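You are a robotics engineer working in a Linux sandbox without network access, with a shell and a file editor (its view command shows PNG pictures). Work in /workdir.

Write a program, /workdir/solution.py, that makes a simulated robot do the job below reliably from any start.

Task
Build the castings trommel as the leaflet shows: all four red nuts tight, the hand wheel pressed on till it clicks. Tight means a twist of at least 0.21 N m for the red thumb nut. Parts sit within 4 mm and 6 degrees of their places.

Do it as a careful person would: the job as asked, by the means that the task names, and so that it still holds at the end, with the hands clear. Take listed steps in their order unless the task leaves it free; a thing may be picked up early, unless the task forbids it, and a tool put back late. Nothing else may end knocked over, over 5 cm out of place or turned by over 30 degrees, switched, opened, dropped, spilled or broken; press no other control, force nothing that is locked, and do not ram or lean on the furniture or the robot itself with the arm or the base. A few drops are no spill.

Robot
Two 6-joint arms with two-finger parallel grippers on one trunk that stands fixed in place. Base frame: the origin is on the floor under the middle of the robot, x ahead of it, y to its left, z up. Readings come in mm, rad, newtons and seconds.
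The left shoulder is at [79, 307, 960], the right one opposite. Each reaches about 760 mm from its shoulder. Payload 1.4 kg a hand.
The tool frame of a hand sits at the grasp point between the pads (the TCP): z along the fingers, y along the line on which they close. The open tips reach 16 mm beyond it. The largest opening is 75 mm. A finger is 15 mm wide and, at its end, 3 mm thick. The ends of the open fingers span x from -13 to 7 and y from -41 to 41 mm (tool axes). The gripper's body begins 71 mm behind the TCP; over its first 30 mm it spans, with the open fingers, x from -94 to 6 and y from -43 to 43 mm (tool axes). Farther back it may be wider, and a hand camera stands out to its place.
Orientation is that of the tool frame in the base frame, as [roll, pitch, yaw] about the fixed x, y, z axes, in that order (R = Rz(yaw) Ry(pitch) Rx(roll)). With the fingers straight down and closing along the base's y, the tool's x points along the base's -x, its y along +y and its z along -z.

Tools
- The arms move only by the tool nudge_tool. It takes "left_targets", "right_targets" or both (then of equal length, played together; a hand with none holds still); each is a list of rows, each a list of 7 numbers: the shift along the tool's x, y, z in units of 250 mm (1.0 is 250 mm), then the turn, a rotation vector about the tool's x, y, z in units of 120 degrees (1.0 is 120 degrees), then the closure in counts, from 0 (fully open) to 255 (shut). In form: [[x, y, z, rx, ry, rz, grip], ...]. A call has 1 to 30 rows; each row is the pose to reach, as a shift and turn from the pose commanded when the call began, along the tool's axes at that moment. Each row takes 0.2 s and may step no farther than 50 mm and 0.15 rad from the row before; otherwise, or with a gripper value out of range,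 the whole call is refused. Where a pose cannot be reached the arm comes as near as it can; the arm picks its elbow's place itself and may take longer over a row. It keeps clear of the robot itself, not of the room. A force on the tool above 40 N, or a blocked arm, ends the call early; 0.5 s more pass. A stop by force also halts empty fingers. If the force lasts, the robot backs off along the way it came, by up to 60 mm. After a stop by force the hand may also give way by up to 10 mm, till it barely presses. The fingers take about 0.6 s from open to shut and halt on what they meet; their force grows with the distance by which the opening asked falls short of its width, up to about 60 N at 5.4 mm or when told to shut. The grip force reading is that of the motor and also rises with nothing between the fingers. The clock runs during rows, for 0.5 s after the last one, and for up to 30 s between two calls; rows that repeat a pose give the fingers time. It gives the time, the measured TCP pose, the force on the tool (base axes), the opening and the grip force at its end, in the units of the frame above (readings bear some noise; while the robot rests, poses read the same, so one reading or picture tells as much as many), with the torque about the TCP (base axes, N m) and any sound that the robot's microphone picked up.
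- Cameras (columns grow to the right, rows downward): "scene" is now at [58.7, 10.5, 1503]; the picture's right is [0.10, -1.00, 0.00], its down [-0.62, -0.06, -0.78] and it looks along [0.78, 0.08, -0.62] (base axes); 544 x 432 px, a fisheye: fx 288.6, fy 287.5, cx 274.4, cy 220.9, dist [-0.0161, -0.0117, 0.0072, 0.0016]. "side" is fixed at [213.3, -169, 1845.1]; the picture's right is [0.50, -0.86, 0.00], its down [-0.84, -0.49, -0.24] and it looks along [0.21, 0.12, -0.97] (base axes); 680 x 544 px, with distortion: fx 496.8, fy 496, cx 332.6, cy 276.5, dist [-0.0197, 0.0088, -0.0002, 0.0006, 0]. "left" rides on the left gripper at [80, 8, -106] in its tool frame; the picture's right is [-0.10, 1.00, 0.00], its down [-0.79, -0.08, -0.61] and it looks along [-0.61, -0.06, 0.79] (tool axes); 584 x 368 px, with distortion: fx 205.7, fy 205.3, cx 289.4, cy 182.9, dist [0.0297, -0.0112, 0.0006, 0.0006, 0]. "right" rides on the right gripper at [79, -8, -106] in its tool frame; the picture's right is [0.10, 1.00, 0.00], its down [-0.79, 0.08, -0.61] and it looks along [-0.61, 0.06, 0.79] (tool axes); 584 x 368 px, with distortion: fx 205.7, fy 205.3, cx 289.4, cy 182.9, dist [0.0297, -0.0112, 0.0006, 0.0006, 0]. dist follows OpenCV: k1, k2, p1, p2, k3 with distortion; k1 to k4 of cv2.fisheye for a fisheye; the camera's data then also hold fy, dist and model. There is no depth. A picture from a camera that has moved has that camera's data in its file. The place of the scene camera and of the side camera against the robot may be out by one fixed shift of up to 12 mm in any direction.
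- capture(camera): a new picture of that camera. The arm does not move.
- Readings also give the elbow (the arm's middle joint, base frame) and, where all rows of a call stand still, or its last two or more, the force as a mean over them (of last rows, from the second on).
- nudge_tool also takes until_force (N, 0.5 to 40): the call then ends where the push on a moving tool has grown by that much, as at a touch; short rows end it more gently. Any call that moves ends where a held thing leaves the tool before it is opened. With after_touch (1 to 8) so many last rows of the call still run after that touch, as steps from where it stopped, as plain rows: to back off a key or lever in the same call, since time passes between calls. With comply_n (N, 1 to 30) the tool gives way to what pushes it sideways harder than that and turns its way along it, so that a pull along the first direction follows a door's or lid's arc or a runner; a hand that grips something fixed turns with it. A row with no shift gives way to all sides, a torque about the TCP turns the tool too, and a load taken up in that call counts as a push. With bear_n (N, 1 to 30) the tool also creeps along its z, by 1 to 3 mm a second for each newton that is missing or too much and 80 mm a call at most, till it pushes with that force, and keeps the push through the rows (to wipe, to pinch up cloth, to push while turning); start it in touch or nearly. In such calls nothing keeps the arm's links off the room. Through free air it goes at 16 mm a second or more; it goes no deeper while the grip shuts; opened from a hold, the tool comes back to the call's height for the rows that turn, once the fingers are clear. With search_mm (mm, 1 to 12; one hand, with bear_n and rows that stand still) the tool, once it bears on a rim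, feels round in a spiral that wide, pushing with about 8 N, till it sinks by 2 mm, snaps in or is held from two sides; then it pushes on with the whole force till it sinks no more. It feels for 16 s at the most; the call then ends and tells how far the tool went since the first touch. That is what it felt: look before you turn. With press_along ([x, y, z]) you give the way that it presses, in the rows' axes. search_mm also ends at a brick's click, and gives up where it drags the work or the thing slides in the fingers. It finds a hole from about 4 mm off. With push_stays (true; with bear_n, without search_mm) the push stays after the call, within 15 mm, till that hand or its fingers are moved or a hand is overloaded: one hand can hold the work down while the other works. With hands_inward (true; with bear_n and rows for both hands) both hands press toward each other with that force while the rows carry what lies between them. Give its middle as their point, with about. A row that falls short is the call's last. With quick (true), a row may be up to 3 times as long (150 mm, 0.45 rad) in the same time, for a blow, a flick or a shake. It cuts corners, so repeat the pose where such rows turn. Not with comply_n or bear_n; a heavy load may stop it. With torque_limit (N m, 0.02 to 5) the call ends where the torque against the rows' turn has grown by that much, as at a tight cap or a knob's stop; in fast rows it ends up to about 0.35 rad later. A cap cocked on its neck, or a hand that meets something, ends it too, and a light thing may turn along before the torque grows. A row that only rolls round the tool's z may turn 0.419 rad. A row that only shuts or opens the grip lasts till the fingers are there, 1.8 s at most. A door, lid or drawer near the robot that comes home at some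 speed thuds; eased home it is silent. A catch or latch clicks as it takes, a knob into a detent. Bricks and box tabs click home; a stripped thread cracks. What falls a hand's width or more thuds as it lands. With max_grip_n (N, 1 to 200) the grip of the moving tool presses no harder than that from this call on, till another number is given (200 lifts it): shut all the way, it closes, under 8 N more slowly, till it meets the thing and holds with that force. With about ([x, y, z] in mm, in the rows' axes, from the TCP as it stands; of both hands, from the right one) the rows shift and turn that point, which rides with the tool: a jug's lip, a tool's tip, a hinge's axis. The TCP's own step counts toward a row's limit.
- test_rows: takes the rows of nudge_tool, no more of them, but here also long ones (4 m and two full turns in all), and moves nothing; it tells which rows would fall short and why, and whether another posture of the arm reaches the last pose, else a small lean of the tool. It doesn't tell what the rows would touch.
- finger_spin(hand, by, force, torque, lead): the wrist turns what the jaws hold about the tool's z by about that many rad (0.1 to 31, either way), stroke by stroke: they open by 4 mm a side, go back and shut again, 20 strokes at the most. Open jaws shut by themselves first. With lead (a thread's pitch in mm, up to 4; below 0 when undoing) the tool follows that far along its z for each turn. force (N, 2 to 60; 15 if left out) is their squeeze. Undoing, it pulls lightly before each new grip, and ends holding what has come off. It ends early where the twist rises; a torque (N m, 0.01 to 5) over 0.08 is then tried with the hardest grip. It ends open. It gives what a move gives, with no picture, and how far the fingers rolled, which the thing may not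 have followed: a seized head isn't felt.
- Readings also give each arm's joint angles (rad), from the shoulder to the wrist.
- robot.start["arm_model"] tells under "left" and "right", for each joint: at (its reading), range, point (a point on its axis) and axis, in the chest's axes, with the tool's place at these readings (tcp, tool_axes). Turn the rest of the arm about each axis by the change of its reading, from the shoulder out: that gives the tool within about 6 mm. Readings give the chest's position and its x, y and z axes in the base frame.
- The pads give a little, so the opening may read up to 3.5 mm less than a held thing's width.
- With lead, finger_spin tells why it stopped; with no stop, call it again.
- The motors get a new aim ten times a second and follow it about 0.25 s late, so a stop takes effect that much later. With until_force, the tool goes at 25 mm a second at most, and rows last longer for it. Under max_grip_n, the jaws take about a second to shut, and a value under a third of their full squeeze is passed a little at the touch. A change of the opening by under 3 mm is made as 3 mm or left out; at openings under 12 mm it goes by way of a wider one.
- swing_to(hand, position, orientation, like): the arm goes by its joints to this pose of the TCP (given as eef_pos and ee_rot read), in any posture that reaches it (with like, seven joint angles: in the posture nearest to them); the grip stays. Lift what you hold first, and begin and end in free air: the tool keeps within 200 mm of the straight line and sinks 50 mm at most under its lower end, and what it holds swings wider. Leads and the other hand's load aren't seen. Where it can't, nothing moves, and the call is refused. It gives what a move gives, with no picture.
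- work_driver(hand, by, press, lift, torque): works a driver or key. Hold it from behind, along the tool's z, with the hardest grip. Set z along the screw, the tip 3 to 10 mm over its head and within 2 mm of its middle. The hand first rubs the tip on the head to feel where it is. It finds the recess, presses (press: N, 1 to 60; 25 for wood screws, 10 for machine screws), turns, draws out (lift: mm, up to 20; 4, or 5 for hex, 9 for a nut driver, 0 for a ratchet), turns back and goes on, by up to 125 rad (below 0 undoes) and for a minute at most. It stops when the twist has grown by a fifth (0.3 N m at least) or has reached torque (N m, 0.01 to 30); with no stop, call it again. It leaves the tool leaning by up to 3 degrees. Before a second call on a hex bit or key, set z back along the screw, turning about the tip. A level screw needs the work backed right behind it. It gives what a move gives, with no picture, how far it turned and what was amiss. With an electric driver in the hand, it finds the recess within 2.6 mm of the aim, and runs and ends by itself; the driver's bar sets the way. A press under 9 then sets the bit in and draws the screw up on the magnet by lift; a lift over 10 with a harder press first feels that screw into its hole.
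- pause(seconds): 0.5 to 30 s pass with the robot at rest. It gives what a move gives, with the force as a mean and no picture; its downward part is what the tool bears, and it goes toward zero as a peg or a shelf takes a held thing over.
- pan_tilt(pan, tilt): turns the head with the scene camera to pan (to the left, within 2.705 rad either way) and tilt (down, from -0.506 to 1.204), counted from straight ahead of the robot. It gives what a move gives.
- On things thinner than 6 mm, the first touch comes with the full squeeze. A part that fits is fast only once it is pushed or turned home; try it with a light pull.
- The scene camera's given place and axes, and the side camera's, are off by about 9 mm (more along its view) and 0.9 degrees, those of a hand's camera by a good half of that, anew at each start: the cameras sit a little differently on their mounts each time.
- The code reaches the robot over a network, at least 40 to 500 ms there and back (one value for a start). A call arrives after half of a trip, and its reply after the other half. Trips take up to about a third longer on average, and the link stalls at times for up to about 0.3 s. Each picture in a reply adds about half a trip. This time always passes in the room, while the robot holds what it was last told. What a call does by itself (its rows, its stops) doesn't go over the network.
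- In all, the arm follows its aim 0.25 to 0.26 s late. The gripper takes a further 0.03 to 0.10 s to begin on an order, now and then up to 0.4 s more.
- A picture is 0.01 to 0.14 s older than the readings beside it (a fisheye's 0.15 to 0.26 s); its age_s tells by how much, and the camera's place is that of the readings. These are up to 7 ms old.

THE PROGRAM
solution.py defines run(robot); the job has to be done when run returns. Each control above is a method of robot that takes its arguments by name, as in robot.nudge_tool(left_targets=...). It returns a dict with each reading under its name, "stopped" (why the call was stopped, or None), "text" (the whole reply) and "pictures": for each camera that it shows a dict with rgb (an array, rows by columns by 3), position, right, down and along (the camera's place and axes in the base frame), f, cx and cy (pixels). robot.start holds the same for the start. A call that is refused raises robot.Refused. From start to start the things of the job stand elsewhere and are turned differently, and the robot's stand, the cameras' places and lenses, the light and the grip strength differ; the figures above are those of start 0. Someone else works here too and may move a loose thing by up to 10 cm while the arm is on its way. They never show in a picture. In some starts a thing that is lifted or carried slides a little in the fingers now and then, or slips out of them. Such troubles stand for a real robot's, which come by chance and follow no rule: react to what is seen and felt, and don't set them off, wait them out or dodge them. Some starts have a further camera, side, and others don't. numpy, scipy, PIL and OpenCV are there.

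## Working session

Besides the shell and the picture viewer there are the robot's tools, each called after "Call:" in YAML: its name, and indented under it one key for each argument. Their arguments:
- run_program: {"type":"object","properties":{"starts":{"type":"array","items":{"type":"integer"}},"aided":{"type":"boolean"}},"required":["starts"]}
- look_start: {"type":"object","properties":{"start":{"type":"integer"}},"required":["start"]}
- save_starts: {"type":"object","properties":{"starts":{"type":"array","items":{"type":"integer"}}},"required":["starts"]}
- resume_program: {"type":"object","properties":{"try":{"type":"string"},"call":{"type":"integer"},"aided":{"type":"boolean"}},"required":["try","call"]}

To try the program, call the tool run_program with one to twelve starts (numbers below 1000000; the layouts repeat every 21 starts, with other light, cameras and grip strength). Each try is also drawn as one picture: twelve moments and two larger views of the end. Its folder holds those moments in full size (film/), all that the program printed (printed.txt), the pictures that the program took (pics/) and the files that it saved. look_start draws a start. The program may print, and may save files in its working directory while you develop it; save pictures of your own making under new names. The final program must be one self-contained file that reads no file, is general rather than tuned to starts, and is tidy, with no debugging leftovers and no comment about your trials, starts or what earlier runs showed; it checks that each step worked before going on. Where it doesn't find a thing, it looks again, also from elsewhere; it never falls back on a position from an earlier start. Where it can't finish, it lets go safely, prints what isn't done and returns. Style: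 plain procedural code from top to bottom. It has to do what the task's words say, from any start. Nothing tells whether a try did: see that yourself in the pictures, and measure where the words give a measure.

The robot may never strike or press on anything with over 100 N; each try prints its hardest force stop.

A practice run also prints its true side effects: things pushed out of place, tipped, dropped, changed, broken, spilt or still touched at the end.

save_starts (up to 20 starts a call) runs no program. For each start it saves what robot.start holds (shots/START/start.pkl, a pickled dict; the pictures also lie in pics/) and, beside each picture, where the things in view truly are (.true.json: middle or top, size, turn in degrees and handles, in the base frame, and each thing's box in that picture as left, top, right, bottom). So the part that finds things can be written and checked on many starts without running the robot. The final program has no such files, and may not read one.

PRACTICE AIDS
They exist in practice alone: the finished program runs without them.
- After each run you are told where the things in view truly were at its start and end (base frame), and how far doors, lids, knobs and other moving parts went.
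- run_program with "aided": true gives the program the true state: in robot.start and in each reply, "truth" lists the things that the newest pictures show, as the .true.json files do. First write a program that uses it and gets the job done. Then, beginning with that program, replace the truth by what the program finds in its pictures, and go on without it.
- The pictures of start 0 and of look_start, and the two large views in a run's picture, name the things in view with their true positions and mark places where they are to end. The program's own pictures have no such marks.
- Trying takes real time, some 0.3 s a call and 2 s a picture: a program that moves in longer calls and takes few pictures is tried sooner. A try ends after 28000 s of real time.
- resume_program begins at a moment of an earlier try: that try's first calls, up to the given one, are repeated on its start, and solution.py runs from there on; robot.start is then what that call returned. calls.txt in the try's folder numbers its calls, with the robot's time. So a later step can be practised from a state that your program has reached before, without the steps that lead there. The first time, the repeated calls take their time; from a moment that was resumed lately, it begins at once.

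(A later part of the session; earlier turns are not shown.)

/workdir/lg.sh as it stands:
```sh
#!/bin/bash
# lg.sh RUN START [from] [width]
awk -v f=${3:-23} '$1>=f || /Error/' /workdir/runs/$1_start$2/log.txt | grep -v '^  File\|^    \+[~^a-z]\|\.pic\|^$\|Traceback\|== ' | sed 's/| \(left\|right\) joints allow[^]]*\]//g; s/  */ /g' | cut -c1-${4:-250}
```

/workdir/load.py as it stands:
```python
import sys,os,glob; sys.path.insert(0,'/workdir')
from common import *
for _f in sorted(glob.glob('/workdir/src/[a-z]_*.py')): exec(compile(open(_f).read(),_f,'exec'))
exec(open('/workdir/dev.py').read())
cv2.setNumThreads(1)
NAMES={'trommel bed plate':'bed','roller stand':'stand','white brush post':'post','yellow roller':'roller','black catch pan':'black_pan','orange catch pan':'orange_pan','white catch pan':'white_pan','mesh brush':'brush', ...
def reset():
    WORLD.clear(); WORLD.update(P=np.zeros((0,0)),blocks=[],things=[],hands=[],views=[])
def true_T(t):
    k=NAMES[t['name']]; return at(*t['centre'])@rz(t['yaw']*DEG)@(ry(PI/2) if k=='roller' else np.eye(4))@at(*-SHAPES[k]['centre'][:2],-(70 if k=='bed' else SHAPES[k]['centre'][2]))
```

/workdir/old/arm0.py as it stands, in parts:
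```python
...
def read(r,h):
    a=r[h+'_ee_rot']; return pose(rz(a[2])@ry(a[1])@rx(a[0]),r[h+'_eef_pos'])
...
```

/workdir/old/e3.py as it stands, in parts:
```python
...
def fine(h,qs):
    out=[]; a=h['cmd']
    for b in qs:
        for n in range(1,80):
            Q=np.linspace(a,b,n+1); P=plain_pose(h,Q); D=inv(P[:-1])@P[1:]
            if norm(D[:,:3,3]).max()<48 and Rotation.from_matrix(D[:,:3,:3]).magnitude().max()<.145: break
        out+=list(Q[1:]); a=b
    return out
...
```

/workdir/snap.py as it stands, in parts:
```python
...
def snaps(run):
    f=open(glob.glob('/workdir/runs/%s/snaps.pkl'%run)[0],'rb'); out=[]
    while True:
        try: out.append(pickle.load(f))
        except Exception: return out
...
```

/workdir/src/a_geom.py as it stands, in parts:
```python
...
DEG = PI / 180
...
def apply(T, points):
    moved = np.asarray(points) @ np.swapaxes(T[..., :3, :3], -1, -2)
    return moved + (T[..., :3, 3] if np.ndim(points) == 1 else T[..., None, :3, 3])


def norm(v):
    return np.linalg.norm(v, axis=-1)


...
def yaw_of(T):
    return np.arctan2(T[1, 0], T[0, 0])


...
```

Call:
run_program:
  starts: [33,54,75,117,138,180,201,243]
  aided: true

```text
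start 33: the program ran to its end; ended at 356 s after 156 calls; force stops 0; side effects: none; picture: runs/012_start33/film.png
truly, at the start (base frame, mm): trommel bed plate middle [439.0, 70.0, 810.0], turned -91.0 degrees; roller stand middle [250.0, 236.0, 775.0], turned -158.0 degrees; white brush post middle [409.0, -133.0, 796.0], turned -89.0 degrees; roller stand middle [310.0, 329.0, 775.0], turned -90.0 degrees; white brush post middle [410.0, -183.0, 796.0], turned -89.0 degrees; yellow roller middle [421.0, 270.0, 769.0], turned -90.0 degrees; yellow roller middle [421.0, 332.0, 769.0], turned -90.0 degrees; yellow roller middle [487.0, 270.0, 769.0], turned -90.0 degrees; yellow roller middle [487.0, 332.0, 769.0], turned -90.0 degrees; black catch pan middle [254.0, -389.0, 765.0], turned -21.0 degrees; orange catch pan middle [305.0, -270.0, 765.0], turned -89.0 degrees; white catch pan middle [430.0, -392.0, 765.0], turned -116.0 degrees; mesh brush middle [554.0, -229.0, 757.0], turned -89.0 degrees; mesh drum middle [532.0, 546.0, 849.0], turned -84.0 degrees; feed hopper middle [343.0, 488.0, 814.0], turned -141.0 degrees; red thumb nut middle [490.0, -282.0, 757.0], turned -42.0 degrees
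truly, at the end (base frame, mm): trommel bed plate middle [439.0, 70.0, 810.0], turned -91.0 degrees; roller stand middle [250.0, 236.0, 775.0], turned -158.0 degrees; white brush post middle [409.0, -133.0, 796.0], turned -89.0 degrees; roller stand middle [440.0, 155.0, 780.0], turned 90.0 degrees; white brush post middle [410.0, -183.0, 796.0], turned -89.0 degrees; yellow roller middle [421.0, 270.0, 769.0], turned -90.0 degrees; yellow roller middle [421.0, 332.0, 769.0], turned -90.0 degrees; yellow roller middle [487.0, 270.0, 769.0], turned -90.0 degrees; yellow roller middle [487.0, 332.0, 769.0], turned -90.0 degrees; black catch pan middle [440.0, 103.0, 770.0], turned 90.0 degrees; orange catch pan middle [440.0, 36.0, 770.0], turned -90.0 degrees; white catch pan middle [436.0, -57.0, 770.0], turned -91.0 degrees; mesh brush middle [554.0, -229.0, 757.0], turned -89.0 degrees; mesh drum middle [532.0, 546.0, 849.0], turned -84.0 degrees; feed hopper middle [441.0, 195.0, 819.0], turned -91.0 degrees; red thumb nut middle [490.0, -282.0, 757.0], turned -42.0 degrees

start 54: the program ran to its end; ended at 385 s after 174 calls; force stops 0; side effects: fine pan is still touched; picture: runs/012_start54/film.png
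truly, at the start (base frame, mm): trommel bed plate middle [439.0, 70.0, 810.0], turned -91.0 degrees; roller stand middle [250.0, 236.0, 775.0], turned -158.0 degrees; white brush post middle [409.0, -133.0, 796.0], turned -89.0 degrees; roller stand middle [310.0, 329.0, 775.0], turned -90.0 degrees; white brush post middle [410.0, -183.0, 796.0], turned -89.0 degrees; yellow roller middle [421.0, 270.0, 769.0], turned -90.0 degrees; yellow roller middle [421.0, 332.0, 769.0], turned -90.0 degrees; yellow roller middle [487.0, 270.0, 769.0], turned -90.0 degrees; yellow roller middle [487.0, 332.0, 769.0], turned -90.0 degrees; black catch pan middle [254.0, -389.0, 765.0], turned -21.0 degrees; orange catch pan middle [305.0, -270.0, 765.0], turned -89.0 degrees; white catch pan middle [430.0, -392.0, 765.0], turned -116.0 degrees; mesh brush middle [554.0, -229.0, 757.0], turned -89.0 degrees; mesh drum middle [532.0, 546.0, 849.0], turned -84.0 degrees; feed hopper middle [343.0, 488.0, 814.0], turned -141.0 degrees; red thumb nut middle [490.0, -282.0, 757.0], turned -42.0 degrees
truly, at the end (base frame, mm): trommel bed plate middle [439.0, 70.0, 810.0], turned -91.0 degrees; roller stand middle [250.0, 236.0, 775.0], turned -158.0 degrees; white brush post middle [409.0, -133.0, 796.0], turned -89.0 degrees; roller stand middle [439.0, -14.0, 780.0], turned -91.0 degrees; white brush post middle [410.0, -183.0, 796.0], turned -89.0 degrees; yellow roller middle [421.0, 270.0, 769.0], turned -90.0 degrees; yellow roller middle [421.0, 332.0, 769.0], turned -90.0 degrees; yellow roller middle [487.0, 270.0, 769.0], turned -90.0 degrees; yellow roller middle [487.0, 332.0, 769.0], turned -90.0 degrees; black catch pan middle [437.0, 101.0, 799.0], turned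 -90.0 degrees; orange catch pan middle [305.0, -270.0, 765.0], turned -89.0 degrees; white catch pan middle [430.0, -392.0, 765.0], turned -116.0 degrees; mesh brush middle [554.0, -229.0, 757.0], turned -89.0 degrees; mesh drum middle [532.0, 546.0, 849.0], turned -84.0 degrees; feed hopper middle [343.0, 488.0, 814.0], turned -141.0 degrees; red thumb nut middle [490.0, -282.0, 757.0], turned -42.0 degrees

start 75: the program ran to its end; ended at 360 s after 171 calls; force stops 0; side effects: none; picture: runs/012_start75/film.png
truly, at the start (base frame, mm): trommel bed plate middle [439.0, 70.0, 810.0], turned -91.0 degrees; roller stand middle [250.0, 236.0, 775.0], turned -158.0 degrees; white brush post middle [409.0, -133.0, 796.0], turned -89.0 degrees; roller stand middle [310.0, 329.0, 775.0], turned -90.0 degrees; white brush post middle [410.0, -183.0, 796.0], turned -89.0 degrees; yellow roller middle [421.0, 270.0, 769.0], turned -90.0 degrees; yellow roller middle [421.0, 332.0, 769.0], turned -90.0 degrees; yellow roller middle [487.0, 270.0, 769.0], turned -90.0 degrees; yellow roller middle [487.0, 332.0, 769.0], turned -90.0 degrees; black catch pan middle [254.0, -389.0, 765.0], turned -21.0 degrees; orange catch pan middle [305.0, -270.0, 765.0], turned -89.0 degrees; white catch pan middle [430.0, -392.0, 765.0], turned -116.0 degrees; mesh brush middle [554.0, -229.0, 757.0], turned -89.0 degrees; mesh drum middle [532.0, 546.0, 849.0], turned -84.0 degrees; feed hopper middle [343.0, 488.0, 814.0], turned -141.0 degrees; red thumb nut middle [490.0, -282.0, 757.0], turned -42.0 degrees
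truly, at the end (base frame, mm): trommel bed plate middle [439.0, 70.0, 810.0], turned -91.0 degrees; roller stand middle [250.0, 236.0, 775.0], turned -158.0 degrees; white brush post middle [409.0, -133.0, 796.0], turned -89.0 degrees; roller stand middle [442.0, 155.0, 780.0], turned 88.0 degrees; white brush post middle [410.0, -183.0, 796.0], turned -89.0 degrees; yellow roller middle [421.0, 270.0, 769.0], turned -90.0 degrees; yellow roller middle [421.0, 332.0, 769.0], turned -90.0 degrees; yellow roller middle [487.0, 270.0, 769.0], turned -90.0 degrees; yellow roller middle [487.0, 332.0, 769.0], turned -90.0 degrees; black catch pan middle [440.0, 104.0, 770.0], turned -90.0 degrees; orange catch pan middle [439.0, 36.0, 770.0], turned 89.0 degrees; white catch pan middle [438.0, -57.0, 770.0], turned -91.0 degrees; mesh brush middle [554.0, -229.0, 757.0], turned -89.0 degrees; mesh drum middle [532.0, 546.0, 849.0], turned -84.0 degrees; feed hopper middle [441.0, 194.0, 819.0], turned -91.0 degrees; red thumb nut middle [490.0, -282.0, 757.0], turned -42.0 degrees

start 117: the program ran to its end; ended at 300 s after 141 calls; force stops 0; side effects: none; picture: runs/012_start117/film.png
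truly, at the start (base frame, mm): trommel bed plate middle [439.0, 70.0, 810.0], turned -91.0 degrees; roller stand middle [250.0, 236.0, 775.0], turned -158.0 degrees; white brush post middle [409.0, -133.0, 796.0], turned -89.0 degrees; roller stand middle [310.0, 329.0, 775.0], turned -90.0 degrees; white brush post middle [410.0, -183.0, 796.0], turned -89.0 degrees; yellow roller middle [421.0, 270.0, 769.0], turned -90.0 degrees; yellow roller middle [421.0, 332.0, 769.0], turned -90.0 degrees; yellow roller middle [487.0, 270.0, 769.0], turned -90.0 degrees; yellow roller middle [487.0, 332.0, 769.0], turned -90.0 degrees; black catch pan middle [254.0, -389.0, 765.0], turned -21.0 degrees; orange catch pan middle [305.0, -270.0, 765.0], turned -89.0 degrees; white catch pan middle [430.0, -392.0, 765.0], turned -116.0 degrees; mesh brush middle [554.0, -229.0, 757.0], turned -89.0 degrees; mesh drum middle [532.0, 546.0, 849.0], turned -84.0 degrees; feed hopper middle [343.0, 488.0, 814.0], turned -141.0 degrees; red thumb nut middle [490.0, -282.0, 757.0], turned -42.0 degrees
truly, at the end (base frame, mm): trommel bed plate middle [439.0, 70.0, 810.0], turned -91.0 degrees; roller stand middle [250.0, 236.0, 775.0], turned -158.0 degrees; white brush post middle [516.0, 113.0, 801.0], turned -4.0 degrees; roller stand middle [310.0, 329.0, 775.0], turned -90.0 degrees; white brush post middle [514.0, 23.0, 801.0], turned 1.0 degrees; yellow roller middle [421.0, 270.0, 769.0], turned -90.0 degrees; yellow roller middle [421.0, 332.0, 769.0], turned -90.0 degrees; yellow roller middle [487.0, 270.0, 769.0], turned -90.0 degrees; yellow roller middle [487.0, 332.0, 769.0], turned -90.0 degrees; black catch pan middle [254.0, -389.0, 765.0], turned -21.0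 degrees; orange catch pan middle [305.0, -270.0, 765.0], turned -89.0 degrees; white catch pan middle [430.0, -392.0, 765.0], turned -116.0 degrees; mesh brush middle [506.0, 70.0, 856.0], turned -92.0 degrees; mesh drum middle [532.0, 546.0, 849.0], turned -84.0 degrees; feed hopper middle [343.0, 488.0, 814.0], turned -141.0 degrees; red thumb nut middle [490.0, -282.0, 757.0], turned -42.0 degrees

start 138: the program ran to its end; ended at 316 s after 135 calls; force stops 0; side effects: none; picture: runs/012_start138/film.png
truly, at the start (base frame, mm): trommel bed plate middle [439.0, 70.0, 810.0], turned -91.0 degrees; roller stand middle [250.0, 236.0, 775.0], turned -158.0 degrees; white brush post middle [409.0, -133.0, 796.0], turned -89.0 degrees; roller stand middle [310.0, 329.0, 775.0], turned -90.0 degrees; white brush post middle [410.0, -183.0, 796.0], turned -89.0 degrees; yellow roller middle [421.0, 270.0, 769.0], turned -90.0 degrees; yellow roller middle [421.0, 332.0, 769.0], turned -90.0 degrees; yellow roller middle [487.0, 270.0, 769.0], turned -90.0 degrees; yellow roller middle [487.0, 332.0, 769.0], turned -90.0 degrees; black catch pan middle [254.0, -389.0, 765.0], turned -21.0 degrees; orange catch pan middle [305.0, -270.0, 765.0], turned -89.0 degrees; white catch pan middle [430.0, -392.0, 765.0], turned -116.0 degrees; mesh brush middle [554.0, -229.0, 757.0], turned -89.0 degrees; mesh drum middle [532.0, 546.0, 849.0], turned -84.0 degrees; feed hopper middle [343.0, 488.0, 814.0], turned -141.0 degrees; red thumb nut middle [490.0, -282.0, 757.0], turned -42.0 degrees
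truly, at the end (base frame, mm): trommel bed plate middle [439.0, 70.0, 810.0], turned -91.0 degrees; roller stand middle [250.0, 236.0, 775.0], turned -158.0 degrees; white brush post middle [517.0, 114.0, 801.0], turned -46.0 degrees; roller stand middle [310.0, 329.0, 775.0], turned -90.0 degrees; white brush post middle [514.0, 24.0, 801.0], turned -46.0 degrees; yellow roller middle [421.0, 270.0, 769.0], turned -90.0 degrees; yellow roller middle [421.0, 332.0, 769.0], turned -90.0 degrees; yellow roller middle [487.0, 270.0, 769.0], turned -90.0 degrees; yellow roller middle [487.0, 332.0, 769.0], turned -90.0 degrees; black catch pan middle [254.0, -389.0, 765.0], turned -21.0 degrees; orange catch pan middle [305.0, -269.0, 765.0], turned -89.0 degrees; white catch pan middle [430.0, -392.0, 765.0], turned -116.0 degrees; mesh brush middle [505.0, 69.0, 856.0], turned -91.0 degrees; mesh drum middle [532.0, 546.0, 849.0], turned -84.0 degrees; feed hopper middle [343.0, 488.0, 814.0], turned -141.0 degrees; red thumb nut middle [489.0, -281.0, 757.0], turned -42.0 degrees

start 180: the program ran to its end; ended at 328 s after 166 calls; force stops 0; side effects: none; picture: runs/012_start180/film.png
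truly, at the start (base frame, mm): trommel bed plate middle [439.0, 70.0, 810.0], turned -91.0 degrees; roller stand middle [250.0, 236.0, 775.0], turned -158.0 degrees; white brush post middle [409.0, -133.0, 796.0], turned -89.0 degrees; roller stand middle [310.0, 329.0, 775.0], turned -90.0 degrees; white brush post middle [410.0, -183.0, 796.0], turned -89.0 degrees; yellow roller middle [421.0, 270.0, 769.0], turned -90.0 degrees; yellow roller middle [421.0, 332.0, 769.0], turned -90.0 degrees; yellow roller middle [487.0, 270.0, 769.0], turned -90.0 degrees; yellow roller middle [487.0, 332.0, 769.0], turned -90.0 degrees; black catch pan middle [254.0, -389.0, 765.0], turned -21.0 degrees; orange catch pan middle [305.0, -270.0, 765.0], turned -89.0 degrees; white catch pan middle [430.0, -392.0, 765.0], turned -116.0 degrees; mesh brush middle [554.0, -229.0, 757.0], turned -89.0 degrees; mesh drum middle [532.0, 546.0, 849.0], turned -84.0 degrees; feed hopper middle [343.0, 488.0, 814.0], turned -141.0 degrees; red thumb nut middle [490.0, -282.0, 757.0], turned -42.0 degrees
truly, at the end (base frame, mm): trommel bed plate middle [439.0, 70.0, 810.0], turned -91.0 degrees; roller stand middle [437.0, -14.0, 780.0], turned -91.0 degrees; white brush post middle [409.0, -133.0, 796.0], turned -89.0 degrees; roller stand middle [440.0, 156.0, 780.0], turned 89.0 degrees; white brush post middle [410.0, -183.0, 796.0], turned -89.0 degrees; yellow roller middle [480.0, -14.0, 799.0], turned -91.0 degrees; yellow roller middle [482.0, 156.0, 799.0], turned -91.0 degrees; yellow roller middle [395.0, -12.0, 799.0], turned -91.0 degrees; yellow roller middle [397.0, 158.0, 799.0], turned -91.0 degrees; black catch pan middle [254.0, -389.0, 765.0], turned -21.0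 degrees; orange catch pan middle [305.0, -270.0, 765.0], turned -89.0 degrees; white catch pan middle [430.0, -392.0, 765.0], turned -116.0 degrees; mesh brush middle [554.0, -229.0, 757.0], turned -89.0 degrees; mesh drum middle [438.0, 60.0, 855.0], turned 179.0 degrees; feed hopper middle [343.0, 488.0, 814.0], turned -141.0 degrees; red thumb nut middle [490.0, -282.0, 757.0], turned -42.0 degrees

start 201: the program ran to its end; ended at 438 s after 190 calls; force stops 0; side effects: none; picture: runs/012_start201/film.png
truly, at the start (base frame, mm): trommel bed plate middle [439.0, 70.0, 810.0], turned -91.0 degrees; roller stand middle [250.0, 236.0, 775.0], turned -158.0 degrees; white brush post middle [409.0, -133.0, 796.0], turned -89.0 degrees; roller stand middle [310.0, 329.0, 775.0], turned -90.0 degrees; white brush post middle [410.0, -183.0, 796.0], turned -89.0 degrees; yellow roller middle [421.0, 270.0, 769.0], turned -90.0 degrees; yellow roller middle [421.0, 332.0, 769.0], turned -90.0 degrees; yellow roller middle [487.0, 270.0, 769.0], turned -90.0 degrees; yellow roller middle [487.0, 332.0, 769.0], turned -90.0 degrees; black catch pan middle [254.0, -389.0, 765.0], turned -21.0 degrees; orange catch pan middle [305.0, -270.0, 765.0], turned -89.0 degrees; white catch pan middle [430.0, -392.0, 765.0], turned -116.0 degrees; mesh brush middle [554.0, -229.0, 757.0], turned -89.0 degrees; mesh drum middle [532.0, 546.0, 849.0], turned -84.0 degrees; feed hopper middle [343.0, 488.0, 814.0], turned -141.0 degrees; red thumb nut middle [490.0, -282.0, 757.0], turned -42.0 degrees
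truly, at the end (base frame, mm): trommel bed plate middle [439.0, 70.0, 810.0], turned -91.0 degrees; roller stand middle [437.0, -14.0, 780.0], turned 89.0 degrees; white brush post middle [409.0, -133.0, 796.0], turned -89.0 degrees; roller stand middle [440.0, 156.0, 780.0], turned 89.0 degrees; white brush post middle [410.0, -183.0, 796.0], turned -89.0 degrees; yellow roller middle [480.0, -14.0, 799.0], turned -91.0 degrees; yellow roller middle [482.0, 156.0, 799.0], turned -91.0 degrees; yellow roller middle [394.0, -12.0, 799.0], turned -91.0 degrees; yellow roller middle [397.0, 157.0, 799.0], turned -91.0 degrees; black catch pan middle [254.0, -389.0, 765.0], turned -21.0 degrees; orange catch pan middle [305.0, -270.0, 765.0], turned -89.0 degrees; white catch pan middle [430.0, -392.0, 765.0], turned -116.0 degrees; mesh brush middle [554.0, -229.0, 757.0], turned -89.0 degrees; mesh drum middle [438.0, 59.0, 855.0], turned 179.0 degrees; feed hopper middle [343.0, 488.0, 814.0], turned -141.0 degrees; red thumb nut middle [490.0, -282.0, 757.0], turned -42.0 degrees

start 243: the program ran to its end; ended at 335 s after 119 calls; force stops 0; side effects: fine pan is still touched; picture: runs/012_start243/film.png
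truly, at the start (base frame, mm): trommel bed plate middle [439.0, 70.0, 810.0], turned -91.0 degrees; roller stand middle [250.0, 236.0, 775.0], turned -158.0 degrees; white brush post middle [409.0, -133.0, 796.0], turned -89.0 degrees; roller stand middle [310.0, 329.0, 775.0], turned -90.0 degrees; white brush post middle [410.0, -183.0, 796.0], turned -89.0 degrees; yellow roller middle [421.0, 270.0, 769.0], turned -90.0 degrees; yellow roller middle [421.0, 332.0, 769.0], turned -90.0 degrees; yellow roller middle [487.0, 270.0, 769.0], turned -90.0 degrees; yellow roller middle [487.0, 332.0, 769.0], turned -90.0 degrees; black catch pan middle [254.0, -389.0, 765.0], turned -21.0 degrees; orange catch pan middle [305.0, -270.0, 765.0], turned -89.0 degrees; white catch pan middle [430.0, -392.0, 765.0], turned -116.0 degrees; mesh brush middle [554.0, -229.0, 757.0], turned -89.0 degrees; mesh drum middle [532.0, 546.0, 849.0], turned -84.0 degrees; feed hopper middle [343.0, 488.0, 814.0], turned -141.0 degrees; red thumb nut middle [490.0, -282.0, 757.0], turned -42.0 degrees
truly, at the end (base frame, mm): trommel bed plate middle [439.0, 70.0, 810.0], turned -91.0 degrees; roller stand middle [439.0, -14.0, 780.0], turned 89.0 degrees; white brush post middle [409.0, -133.0, 796.0], turned -89.0 degrees; roller stand middle [440.0, 156.0, 780.0], turned 89.0 degrees; white brush post middle [410.0, -183.0, 796.0], turned -89.0 degrees; yellow roller middle [421.0, 270.0, 769.0], turned -90.0 degrees; yellow roller middle [421.0, 332.0, 769.0], turned -90.0 degrees; yellow roller middle [487.0, 270.0, 769.0], turned -90.0 degrees; yellow roller middle [487.0, 332.0, 769.0], turned -90.0 degrees; black catch pan middle [442.0, 102.0, 803.0], turned -91.0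 degrees; orange catch pan middle [305.0, -270.0, 765.0], turned -89.0 degrees; white catch pan middle [430.0, -392.0, 765.0], turned -116.0 degrees; mesh brush middle [554.0, -229.0, 757.0], turned -89.0 degrees; mesh drum middle [532.0, 546.0, 849.0], turned -84.0 degrees; feed hopper middle [441.0, 194.0, 819.0], turned -90.0 degrees; red thumb nut middle [490.0, -282.0, 757.0], turned -42.0 degrees
```

```bash
cd /workdir; for s in 33 54 75 117 138; do echo "--- $s"; ./lg.sh 012 $s 23 330 | awk '/plan nut/{p=1} p; /after/{exit}' | grep -v 'watch\|at grasp\|shut' | sed 's/m0=//; s/m1=//'; done | cut -c1-330 | head -130
```

```text
--- 33
 38 91 plan nut hand=left cost=0.47 k=8 spot=False
 48 110 hover off=[-3.2 -3.9 2.2] helped=False
 49 114 peck off=[ 0.1 1.1 -0. ]
 50 121 rub off=[-2.2 -0.4 -5.5]
 51 122 down off=[-0.3 -0.6 0.9]
 54 126 left good=True shift=[-0.2 1.4 0.8] turn=0.26
 54 126 plan strokes hand=left cost=3.10 k=2506 spot=False
 56 133 before h=[ 8.5 29.8 76.7]
 61 146 stroke h=[ 7.9 28. 72.6] [-0.8 0.5 0.5 0.1 -0.1 -0.1] [ 0.1 -0.6 -1.5 0. 0.4 -0.1] M=0.06 w=[27.5 27.5]
 66 161 stroke h=[ 7.8 27.7 70.9] [ 3.5 -2.9 2.4 -0.1 -0.5 -0.7] [ 0.2 2.2 -0.9 0.7 0.4 0.4] M=0.23 w=[27.5 27.5]
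 68 168 !! nudge_tool stopped=stopped in row 25 (left hand): the torque grew by the amount asked; the commanded pose is now the measured one text=left joints allow a turn about the tool's z of: [4.014, -0.175] | stopped in row 25 (left hand): the torque grew by the amount asked; the commanded pose is now the measured one
 71 177 stroke h=[ 7.1 29.4 65.6] [ 2.1 -1.5 2.5 0.5 0.8 -7.1] [-0.1 1.8 -0.5 -0.3 -0. 2.1] M=1.32 w=[28.6 28.2]
 73 184 !! nudge_tool stopped=stopped in row 25 (left hand): the torque grew by the amount asked; the commanded pose is now the measured one text=left joints allow a turn about the tool's z of: [3.84, -0.349] | stopped in row 25 (left hand): the torque grew by the amount asked; the commanded pose is now the measured one
 74 184 final h=[ 6.4 -25.5 69. ]
 86 196 creep r=0.1:0.43/-0.04 0.9:0.29/0.05 2.3:0.30/0.08 3.7:-0.08/0.05 4.5:0.41/0.10 6.9:0.19/0.03 7.5:0.05/0.07 9.4:0.42/0.08 11.1:0.08/0.10 12.4:0.03/0.10 13.7:0.52/0.00
 89 200 after h=[ 6.3 25.3 67.2]
--- 54
 39 103 plan nut hand=left cost=0.46 k=8 spot=False
 49 127 hover off=[-3.5 -1.8 1.5] helped=False
 50 131 peck off=[-1.1 -0.6 -0.7]
 51 138 rub off=[-1.9 -0.5 -0.8]
 53 141 hover off=[-1.3 0.3 6.4] helped=False
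 54 145 peck off=[-0.8 -1.1 -5.8]
 55 146 down off=[-1.6 -0.1 -0.2]
 58 150 left good=True shift=[-0.3 -0.2 0.6] turn=0.75
 58 150 plan strokes hand=left cost=2.48 k=1405 spot=False
 60 154 before h=[ 7.9 0.1 71.9]
 65 164 stroke h=[ 7.6 0.8 62.4] [ 0.5 -0. 1.4 -0.4 -0.1 0.1] [-0.3 0.1 -2.3 0.2 0.7 0. ] M=-0.28 w=[27.5 27.5]
 70 175 stroke h=[ 7.4 21.5 60.8] [1.4 0.5 0.5 0.2 0.2 0. ] [-0.8 -0.5 -0. 0.3 0.9 0. ] M=-0.28 w=[28.5 27.5]
 75 187 stroke h=[ 7.4 -4.6 67.6] [ 1.1 -0.3 -0.1 0.2 0.1 -0.3] [-0.6 0.4 -2.3 -0.3 1. -0.1] M=-0.17 w=[28.5 27.5]
 80 199 stroke h=[ 7. 26.2 56.9] [ 1.7 -0.6 1.4 0.3 0.2 -0.2] [ 0.1 1.4 -1.8 0.4 0.6 0.3] M=-0.00 w=[28.5 27.5]
 85 210 stroke h=[ 6.4 -5.9 66.6] [ 1. -0.2 1.6 0.2 0.4 -0.1] [-1.7 -2.6 -1.3 -0.6 0.8 0. ] M=0.07 w=[28.5 27.5]
 90 221 stroke h=[ 6.3 11.3 52.7] [1.6 0.2 1.1 0.1 0.1 0.1] [-0.9 -2.1 -0.2 -0.4 0.7 0.2] M=-0.03 w=[28.5 28.2]
 95 232 stroke h=[ 6. -10.8 64.3] [ 1.2 -0.7 1. 0.3 0.1 -0.1] [-0.9 -1.4 0. -0.1 0.7 0.1] M=0.01 w=[28.8 28.8]
 100 244 stroke h=[ 5.6 8.2 63.1] [1.8 0.4 1.4 0.1 0.1 0. ] [ 0.2 1.5 -0.2 0.1 0.7 0.2] M=-0.13 w=[29.4 27.5]
 105 255 stroke h=[ 5.1 -6.6 68.7] [ 1.3 -0.2 1.1 0.3 0. -0.2] [-0.5 -1.9 0.8 -0.5 0.6 -0.1] M=-0.06 w=[28.2 28.2]
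 110 266 stroke h=[ 5.3 11.4 53.4] [ 2.6 -0.7 1.2 -0. 0.1 -0.1] [-0.9 -1.4 -0.9 -0.1 0.7 -0. ] M=-0.14 w=[29.1 28.8]
 115 277 stroke h=[ 4.4 -25.2 64.2] [ 2. -0.2 2.8 -0.1 0.1 -0.1] [-0.6 -3. 2.3 -0.9 0.6 0.4] M=0.14 w=[29.4 29.4]
 120 289 stroke h=[ 3.9 13.9 55.1] [0.7 0.6 1.2 0.3 0.4 0.1] [-0.2 -2. 0.9 -0.5 0.6 -0. ] M=-0.15 w=[29.1 29.1]
 125 300 stroke h=[ 3.8 21.6 63.6] [ 1.8 0.3 0.9 0.3 0. -0.1] [-0.7 -2.2 -0.4 -0.5 0.7 -0.1] M=-0.17 w=[28.5 28.2]
 130 312 stroke h=[ 3.7 -16.4 70.1] [ 1. 0.9 0.1 0.2 0.2 -0. ] [-1.1 -1.5 -0.9 -0. 0.9 0.1] M=-0.16 w=[27.5 27.5]
 133 316 final h=[ 3.2 6. 63.8]
 158 342 creep r=1.1:0.22/0.05 2.7:0.22/0.09 3.9:0.20/0.08 5.6:0.13/0.16 7.0:0.12/0.07 8.3:0.08/0.10 10.3:0.11/0.13 11.0:0.14/0.05 12.7:0.12/0.18 14.0:0.14/0.05 15.7:0.14/0.05 17.2:0.07/0.05 18.7:0.07/0.06 19.9:0.06/0.12 21.7:0.07/0.11 22.8:0.08/0.14 24.6:0.05/0.07 25.6:0.09/0.14 27.2:0.07/0.09 28.6:0.02/0.04 30.0:0.04/0.10 31.6
 161 346 after h=[ 3.4 -28.8 62.4]
--- 75
 38 94 plan nut hand=left cost=0.48 k=8 spot=False
 49 118 hover off=[-0. -1. 4.6] helped=False
 50 122 peck off=[-0.3 -2.2 -4.4]
 51 123 down off=[-2.2 -0.7 0.5]
 54 127 left good=True shift=[0.1 0.3 0.3] turn=0.54
 54 127 plan strokes hand=left cost=3.02 k=1506 spot=False
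 56 131 before h=[ 8.3 -1.1 70.6]
 61 142 stroke h=[ 8.7 -13.8 68.4] [ 0.5 0.7 -0.3 0.1 -0.2 -0. ] [-0.8 0.9 -2.2 0.4 0.7 0.4] M=0.16 w=[29.3 29.3]
 63 147 !! nudge_tool stopped=stopped in row 15 (left hand): the torque grew by the amount asked; the commanded pose is now the measured one text=left joints allow a turn about the tool's z of: [3.491, -0.698] | stopped in row 15 (left hand): the torque grew by the amount asked; the commanded pose is now the measured one
 66 153 stroke h=[ 7.9 14.5 57.9] [ -2.1 -7.9 4.4 1. 1.1 -17. ] [-5.9 4.3 1.7 -0. 1.3 2.4] M=0.63 w=[29.3 29.1]
 71 164 stroke h=[ 7.7 2.4 54.1] [ 2. 0.8 0.8 -0.6 -0.3 2.3] [ 0.5 -0. -0.9 -0.9 -0.1 2.6] M=0.71 w=[29.3 29.3]
 73 168 !! nudge_tool stopped=stopped in row 12 (left hand): the torque grew by the amount asked; the commanded pose is now the measured one text=left joints allow a turn about the tool's z of: [3.316, -0.873] | stopped in row 12 (left hand): the torque grew by the amount asked; the commanded pose is now the measured one
 74 168 final h=[ 7.4 5.1 69.3]
 99 192 creep r=1.5:0.10/0.07 2.7:-0.13/0.04 3.9:0.25/0.13 5.5:0.14/0.04 7.1:0.05/0.10 8.3:-0.19/0.01 9.2:0.27/0.05 10.9:0.07/0.01 12.6:0.13/0.14 14.3:-0.17/0.13 15.5:0.19/0.14 16.8:-0.07/0.07 18.4:0.13/0.11 19.5:-0.15/0.07 20.8:0.05/0.01 22.8:0.10/0.07 24.2:-0.12/0.09 25.6:0.22/0.12 26.7:0.00/0.06 28.5:0.12/0.12 29.5:0.04/0.06 
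 102 196 after h=[ 7.4 -19.8 62.1]
--- 117
 75 179 plan nut hand=left cost=0.48 k=8 spot=False
 86 204 hover off=[-1.7 -1.7 2.4] helped=False
 87 208 peck off=[-0.8 1.1 -0.2]
 88 214 rub off=[-1.7 -0.1 0.5]
 92 222 hover off=[-0.8 1. 6.1] helped=True
 93 226 peck off=[-0.9 -0.2 -8.1]
 95 233 down off=[-1.5 0.3 1. ]
 98 237 left good=True shift=[0.1 1.4 1.7] turn=0.29
 98 237 plan strokes hand=left cost=0.41 k=2109 spot=False
 100 243 before h=[ 8.7 -15.7 61.9]
 105 254 stroke h=[ 8.9 -13.9 63.9] [-0.9 -0.5 -2.4 0.1 0.2 0.1] [ 0.6 1.6 -3.6 -0.2 0.4 0. ] M=1.16 w=[27.5 27.5]
 110 268 stroke h=[ 8. 11.5 63.1] [ 0.8 0.7 3.2 0.2 -0.1 -0.2] [ 0.1 0.8 1.2 -0.5 0.2 -0. ] M=0.65 w=[29.3 29.3]
 113 274 final h=[ 7.6 -13.1 63.6]
 138 296 creep r=1.8:-0.55/0.05 3.1:0.95/0.08 4.5:-0.04/0.15 5.6:1.75/0.03 6.7:1.81/0.13 8.6:1.18/0.03 9.7:1.12/0.14 11.6:0.45/0.07 12.8:0.67/0.11 14.2:1.06/0.15 15.7:0.82/0.11 17.4:0.18/0.16 18.8:0.61/0.05 20.0:0.33/0.08 21.7:0.37/0.02 22.9:0.25/0.08 24.6:0.33/-0.01 26.0:0.07/0.10 27.5:0.04/-0.01 29.2:-0.37/0.09 30.4:-0.46/0.14
 141 300 after h=[ 7.7 10.6 64.2]
--- 138
 74 186 plan nut hand=left cost=0.46 k=8 spot=False
 85 211 hover off=[-1.4 -1. 2.5] helped=False
 86 215 peck off=[ 0.9 -0.5 -10.2]
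 87 216 down off=[-0.8 1. -0. ]
 90 220 left good=True shift=[0.5 0.5 0.1] turn=1.22
 90 220 plan strokes hand=left cost=0.20 k=1812 spot=False
 92 225 before h=[ 7.9 2.7 60.8]
 97 236 stroke h=[ 8.1 8.6 51.4] [-1.1 -0.3 0.3 -0.1 0.2 -0.2] [ 1.8 2.9 -2.8 0.7 0.4 0.2] M=-2.13 w=[28.3 27.4]
 102 247 stroke h=[ 7.8 7.9 60.2] [ 1.2 -0.2 2.2 0.1 -0.4 0.2] [ 1.3 -0.3 0.9 -0.2 0.1 0.1] M=-0.26 w=[28.3 28.3]
 107 258 stroke h=[ 7.4 5.4 54.5] [ 1.1 -0.4 2.4 0.1 -0.4 -0.1] [ 1.5 0.3 1.6 -0.3 0.1 -0.1] M=-1.51 w=[29.1 28.8]
 112 270 stroke h=[ 6.9 10.6 52.8] [ 1.2 -0.2 2.2 0.1 -0.2 -0.2] [ 1.3 0.3 1.4 -0.1 -0.1 -0.1] M=-0.85 w=[29.4 29.4]
 117 282 stroke h=[ 6.5 25. 54.3] [ 1. 0.2 2.2 -0.1 -0.4 0.3] [ 1.3 0.4 2.1 -0.3 -0.1 0.1] M=0.67 w=[29.4 29.4]
 122 293 stroke h=[ 6.3 23.7 50.1] [ 0.7 -0.3 2.3 -0.2 -0.2 0.1] [ 1.1 -0.7 1.2 -0.3 0.3 -0.2] M=-2.58 w=[29.1 28.8]
 127 304 stroke h=[ 5.7 23. 58. ] [ 1.9 -0.8 2. -0.2 -0.2 0.2] [ 0.9 -1.3 -0.3 -0.2 0. 0.1] M=1.18 w=[28. 27.4]
 130 310 final h=[ 5. 13. 47.3]
 132 312 creep r=0.6:4.44/0.07
 135 316 after h=[ 5.8 10.3 64.1]
```

```bash
cd /workdir
cat > tmp/fk.py <<'E'
exec(open('/workdir/snap.py').read().split("if __name__")[0])
for run,ns in (('012_start33',(59,64,69,74)),('012_start75',(59,64,69,74)),('012_start54',(63,68,73))):
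    S={p['n']:p for p in snaps(run) if 'png' in p}
    for n in ns:
        p=S[n]; bed=[T for k,T,h in p['things'] if k=='bed'][0]; T,w=p['hands'][0][:2]; L=inv(bed)@T
        st=min([inv(bed)@T2 for k,T2,h in p['things'] if k=='stand'],key=lambda s:norm(s[:3,3]-L[:3,3]))
        print(run,n,'closing dir %.0f'%(np.arctan2(L[1,1],L[0,1])/DEG),'pad',(apply(L,9*Z)).round(1),'w',w,'stand',st[:3,3].round(1),round(yaw_of(st)/DEG,1))
E
python3 tmp/fk.py;  python3 snap.py 012_start33 59 64 69 74 --k fing,stand,nut --s 2.2 --crop 160,70,420,290
```

```text
012_start33 59 closing dir -98 pad [-84.7  -0.9  41.2] w 36.9 stand [-85.9   0.3  15.2] -179.8
012_start33 64 closing dir -98 pad [-81.4   3.4  43.1] w 37.6 stand [-85.9   0.4  15.2] -179.8
012_start33 69 closing dir -105 pad [-82.8   2.   43.1] w 37.6 stand [-85.9   0.4  15.2] -179.8
012_start33 74 closing dir -108 pad [-82.4  -0.1  39.5] w 38.2 stand [-85.9   0.4  15.2] -179.8
012_start75 59 closing dir -113 pad [-85.    0.2  40.4] w 37.6 stand [-86.2   1.   15.2] 180.0
012_start75 64 closing dir -130 pad [-76.4  -2.2  45. ] w 38.2 stand [-86.2   1.   15.2] 180.0
012_start75 69 closing dir -110 pad [-85.2   1.6  41.5] w 38.0 stand [-86.2   1.   15.2] 180.0
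012_start75 74 closing dir -141 pad [-81.7  -0.1  42.9] w 37.4 stand [-86.2   1.   15.2] 180.0
012_start54 63 closing dir 173 pad [84.9  0.1 41.6] w 37.4 stand [85.4  1.2 14.9] 180.0
012_start54 68 closing dir 173 pad [84.5  0.9 40.7] w 37.4 stand [85.4  1.2 15. ] 179.9
012_start54 73 closing dir 172 pad [85.3  0.6 40.1] w 37.8 stand [85.4  1.2 14.9] 179.9
```

View /workdir/tmp/v.png

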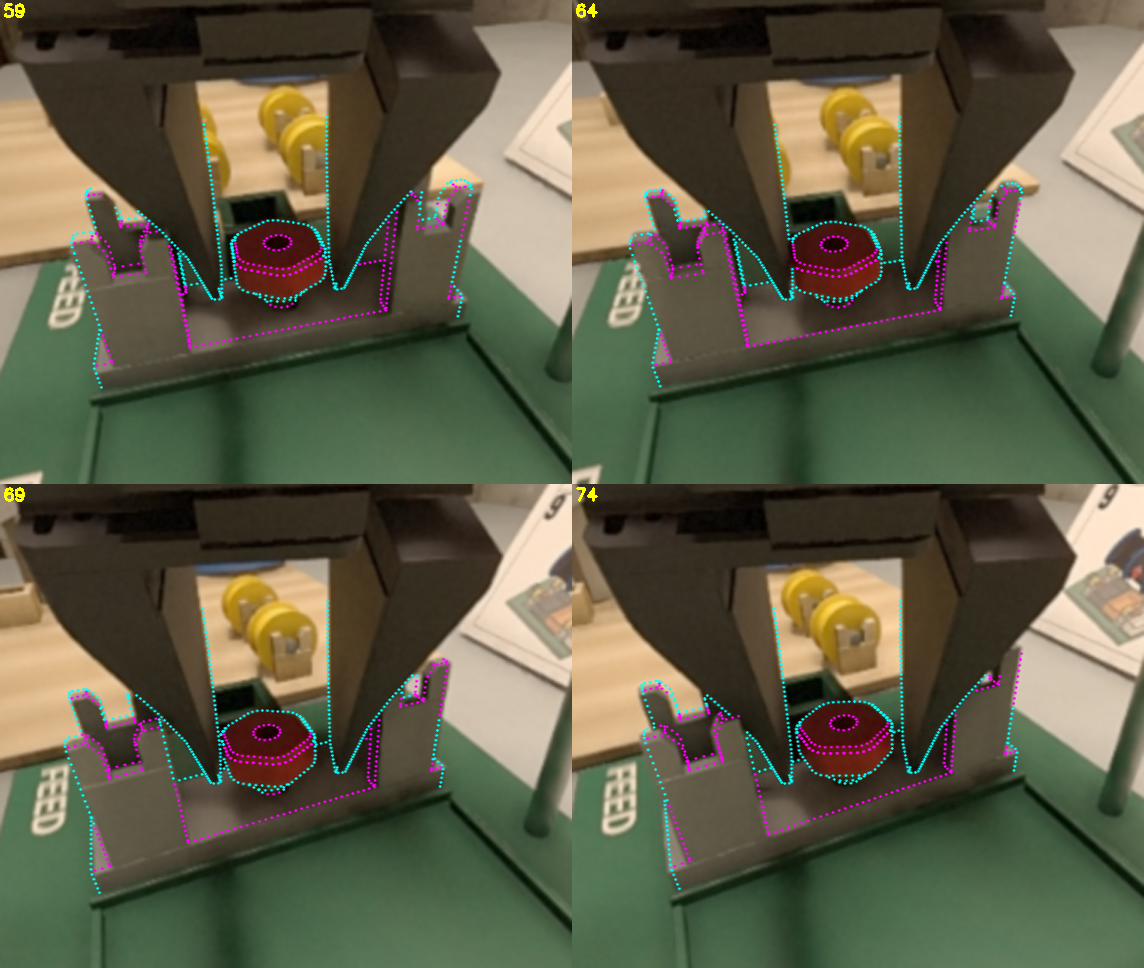

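```bash
cd /workdir && for s in 180 201; do echo "--- $s"; ./lg.sh 012 $s 23 200 | awk '/plan drum/{p=1} p' | grep -v 'at grasp\|shut'; done
```

```text
--- 180
 115 224 plan drum hand=left cost=2.32 k=3 spot=False
 124 247 watch s=[56.9 8.1 8.3 43.1 46.6 49.6 47.1 48. 6.3 7.1] moved=[ 2.2 -0.1 -0.3 -0.5 -2.9 -0.2]
 126 250 watch s=[52. 5.7 5.8 45.1 47.5 45.6 43.9 41.9 8.3 1.8] moved=[-0.4 -0.1 0. -0. 0.3 0. ]
 126 250 hover off=[-1.1 -3.2 -0.9] helped=False
 127 253 peck off=[-0.2 -2.8 -4. ]
 128 254 down off=[-2.5 -1.3 1.3]
 131 258 left good=True shift=[-1.6 1.3 1.3] turn=0.10
 131 258 plan wheel hand=right cost=0.89 k=2 spot=False
 140 279 watch s=[34.9 20.3 25.3 25.1 28.6 30.4 31.2 30.5 12.4 12.3] moved=[0.4 0.5 1.1 0.4 0.7 0.3]
 152 306 hover off=[ 0. -0.7 17.1]
 153 309 peck off=[-1.4 -1.1 6.4]
 155 316 rub off=[-1.6 -1.3 0.7]
 157 317 press F=6 off=[-1.5 -0.8 -3.8] tilt=0.58 helper=[-0.8 0.2 1.1]
 158 318 press F=10 off=[-3. -1. -9.5] tilt=1.10 helper=[-0.6 3.3 1.1]
 160 320 eased off=[-1.7 -0.3 -6.2]
 166 327 left shift=[-0.3 11.6 1.3]
--- 201
 139 324 plan drum hand=left cost=2.02 k=2 spot=False
 148 349 watch s=[47.4 6.1 6.3 41.7 43.3 45.9 40.7 42.3 3.8 1.9] moved=[ 1.2 0. 0.1 -0.7 -1.3 0.1]
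 150 353 watch s=[38.3 3.8 3.4 37.9 38.1 40.3 41.4 41.4 5.8 3.2] moved=[-3.9 0.1 1. 0.2 6.3 -0. ]
 150 353 hover off=[-0.2 -5.3 -1.3] helped=False
 151 357 peck off=[-0.3 -2.7 -4.7]
 152 358 down off=[-2.5 -1.3 0.2]
 155 363 left good=True shift=[-1.5 0.8 0.6] turn=0.01
 155 363 plan wheel hand=right cost=1.24 k=2 spot=False
 164 386 watch s=[35. 23.7 24.3 24.8 28.9 29.7 30.5 28.9 6.7 14.8] moved=[-0.2 0.8 2.6 0.6 1.6 0.4]
 175 411 hover off=[ 1.5 -1.1 16.8]
 176 414 peck off=[-1.2 0.6 9.6]
 178 421 rub off=[-1. -2. 7.5]
 180 423 press F=6 off=[-1.8 -3. -1.5] tilt=1.52 helper=[-0.7 -0.4 0.9]
 181 425 press F=10 off=[-1.6 -2.4 -6.5] tilt=0.87 helper=[-1.2 -0. 0.6]
 182 426 press F=14 off=[ -2.9 -2.8 -12.6] tilt=1.49 helper=[-2.1 3.8 0.2]
 184 429 eased off=[-1.9 -1.3 -8.7]
 190 437 left shift=[-2.3 3.4 -4.8]
```

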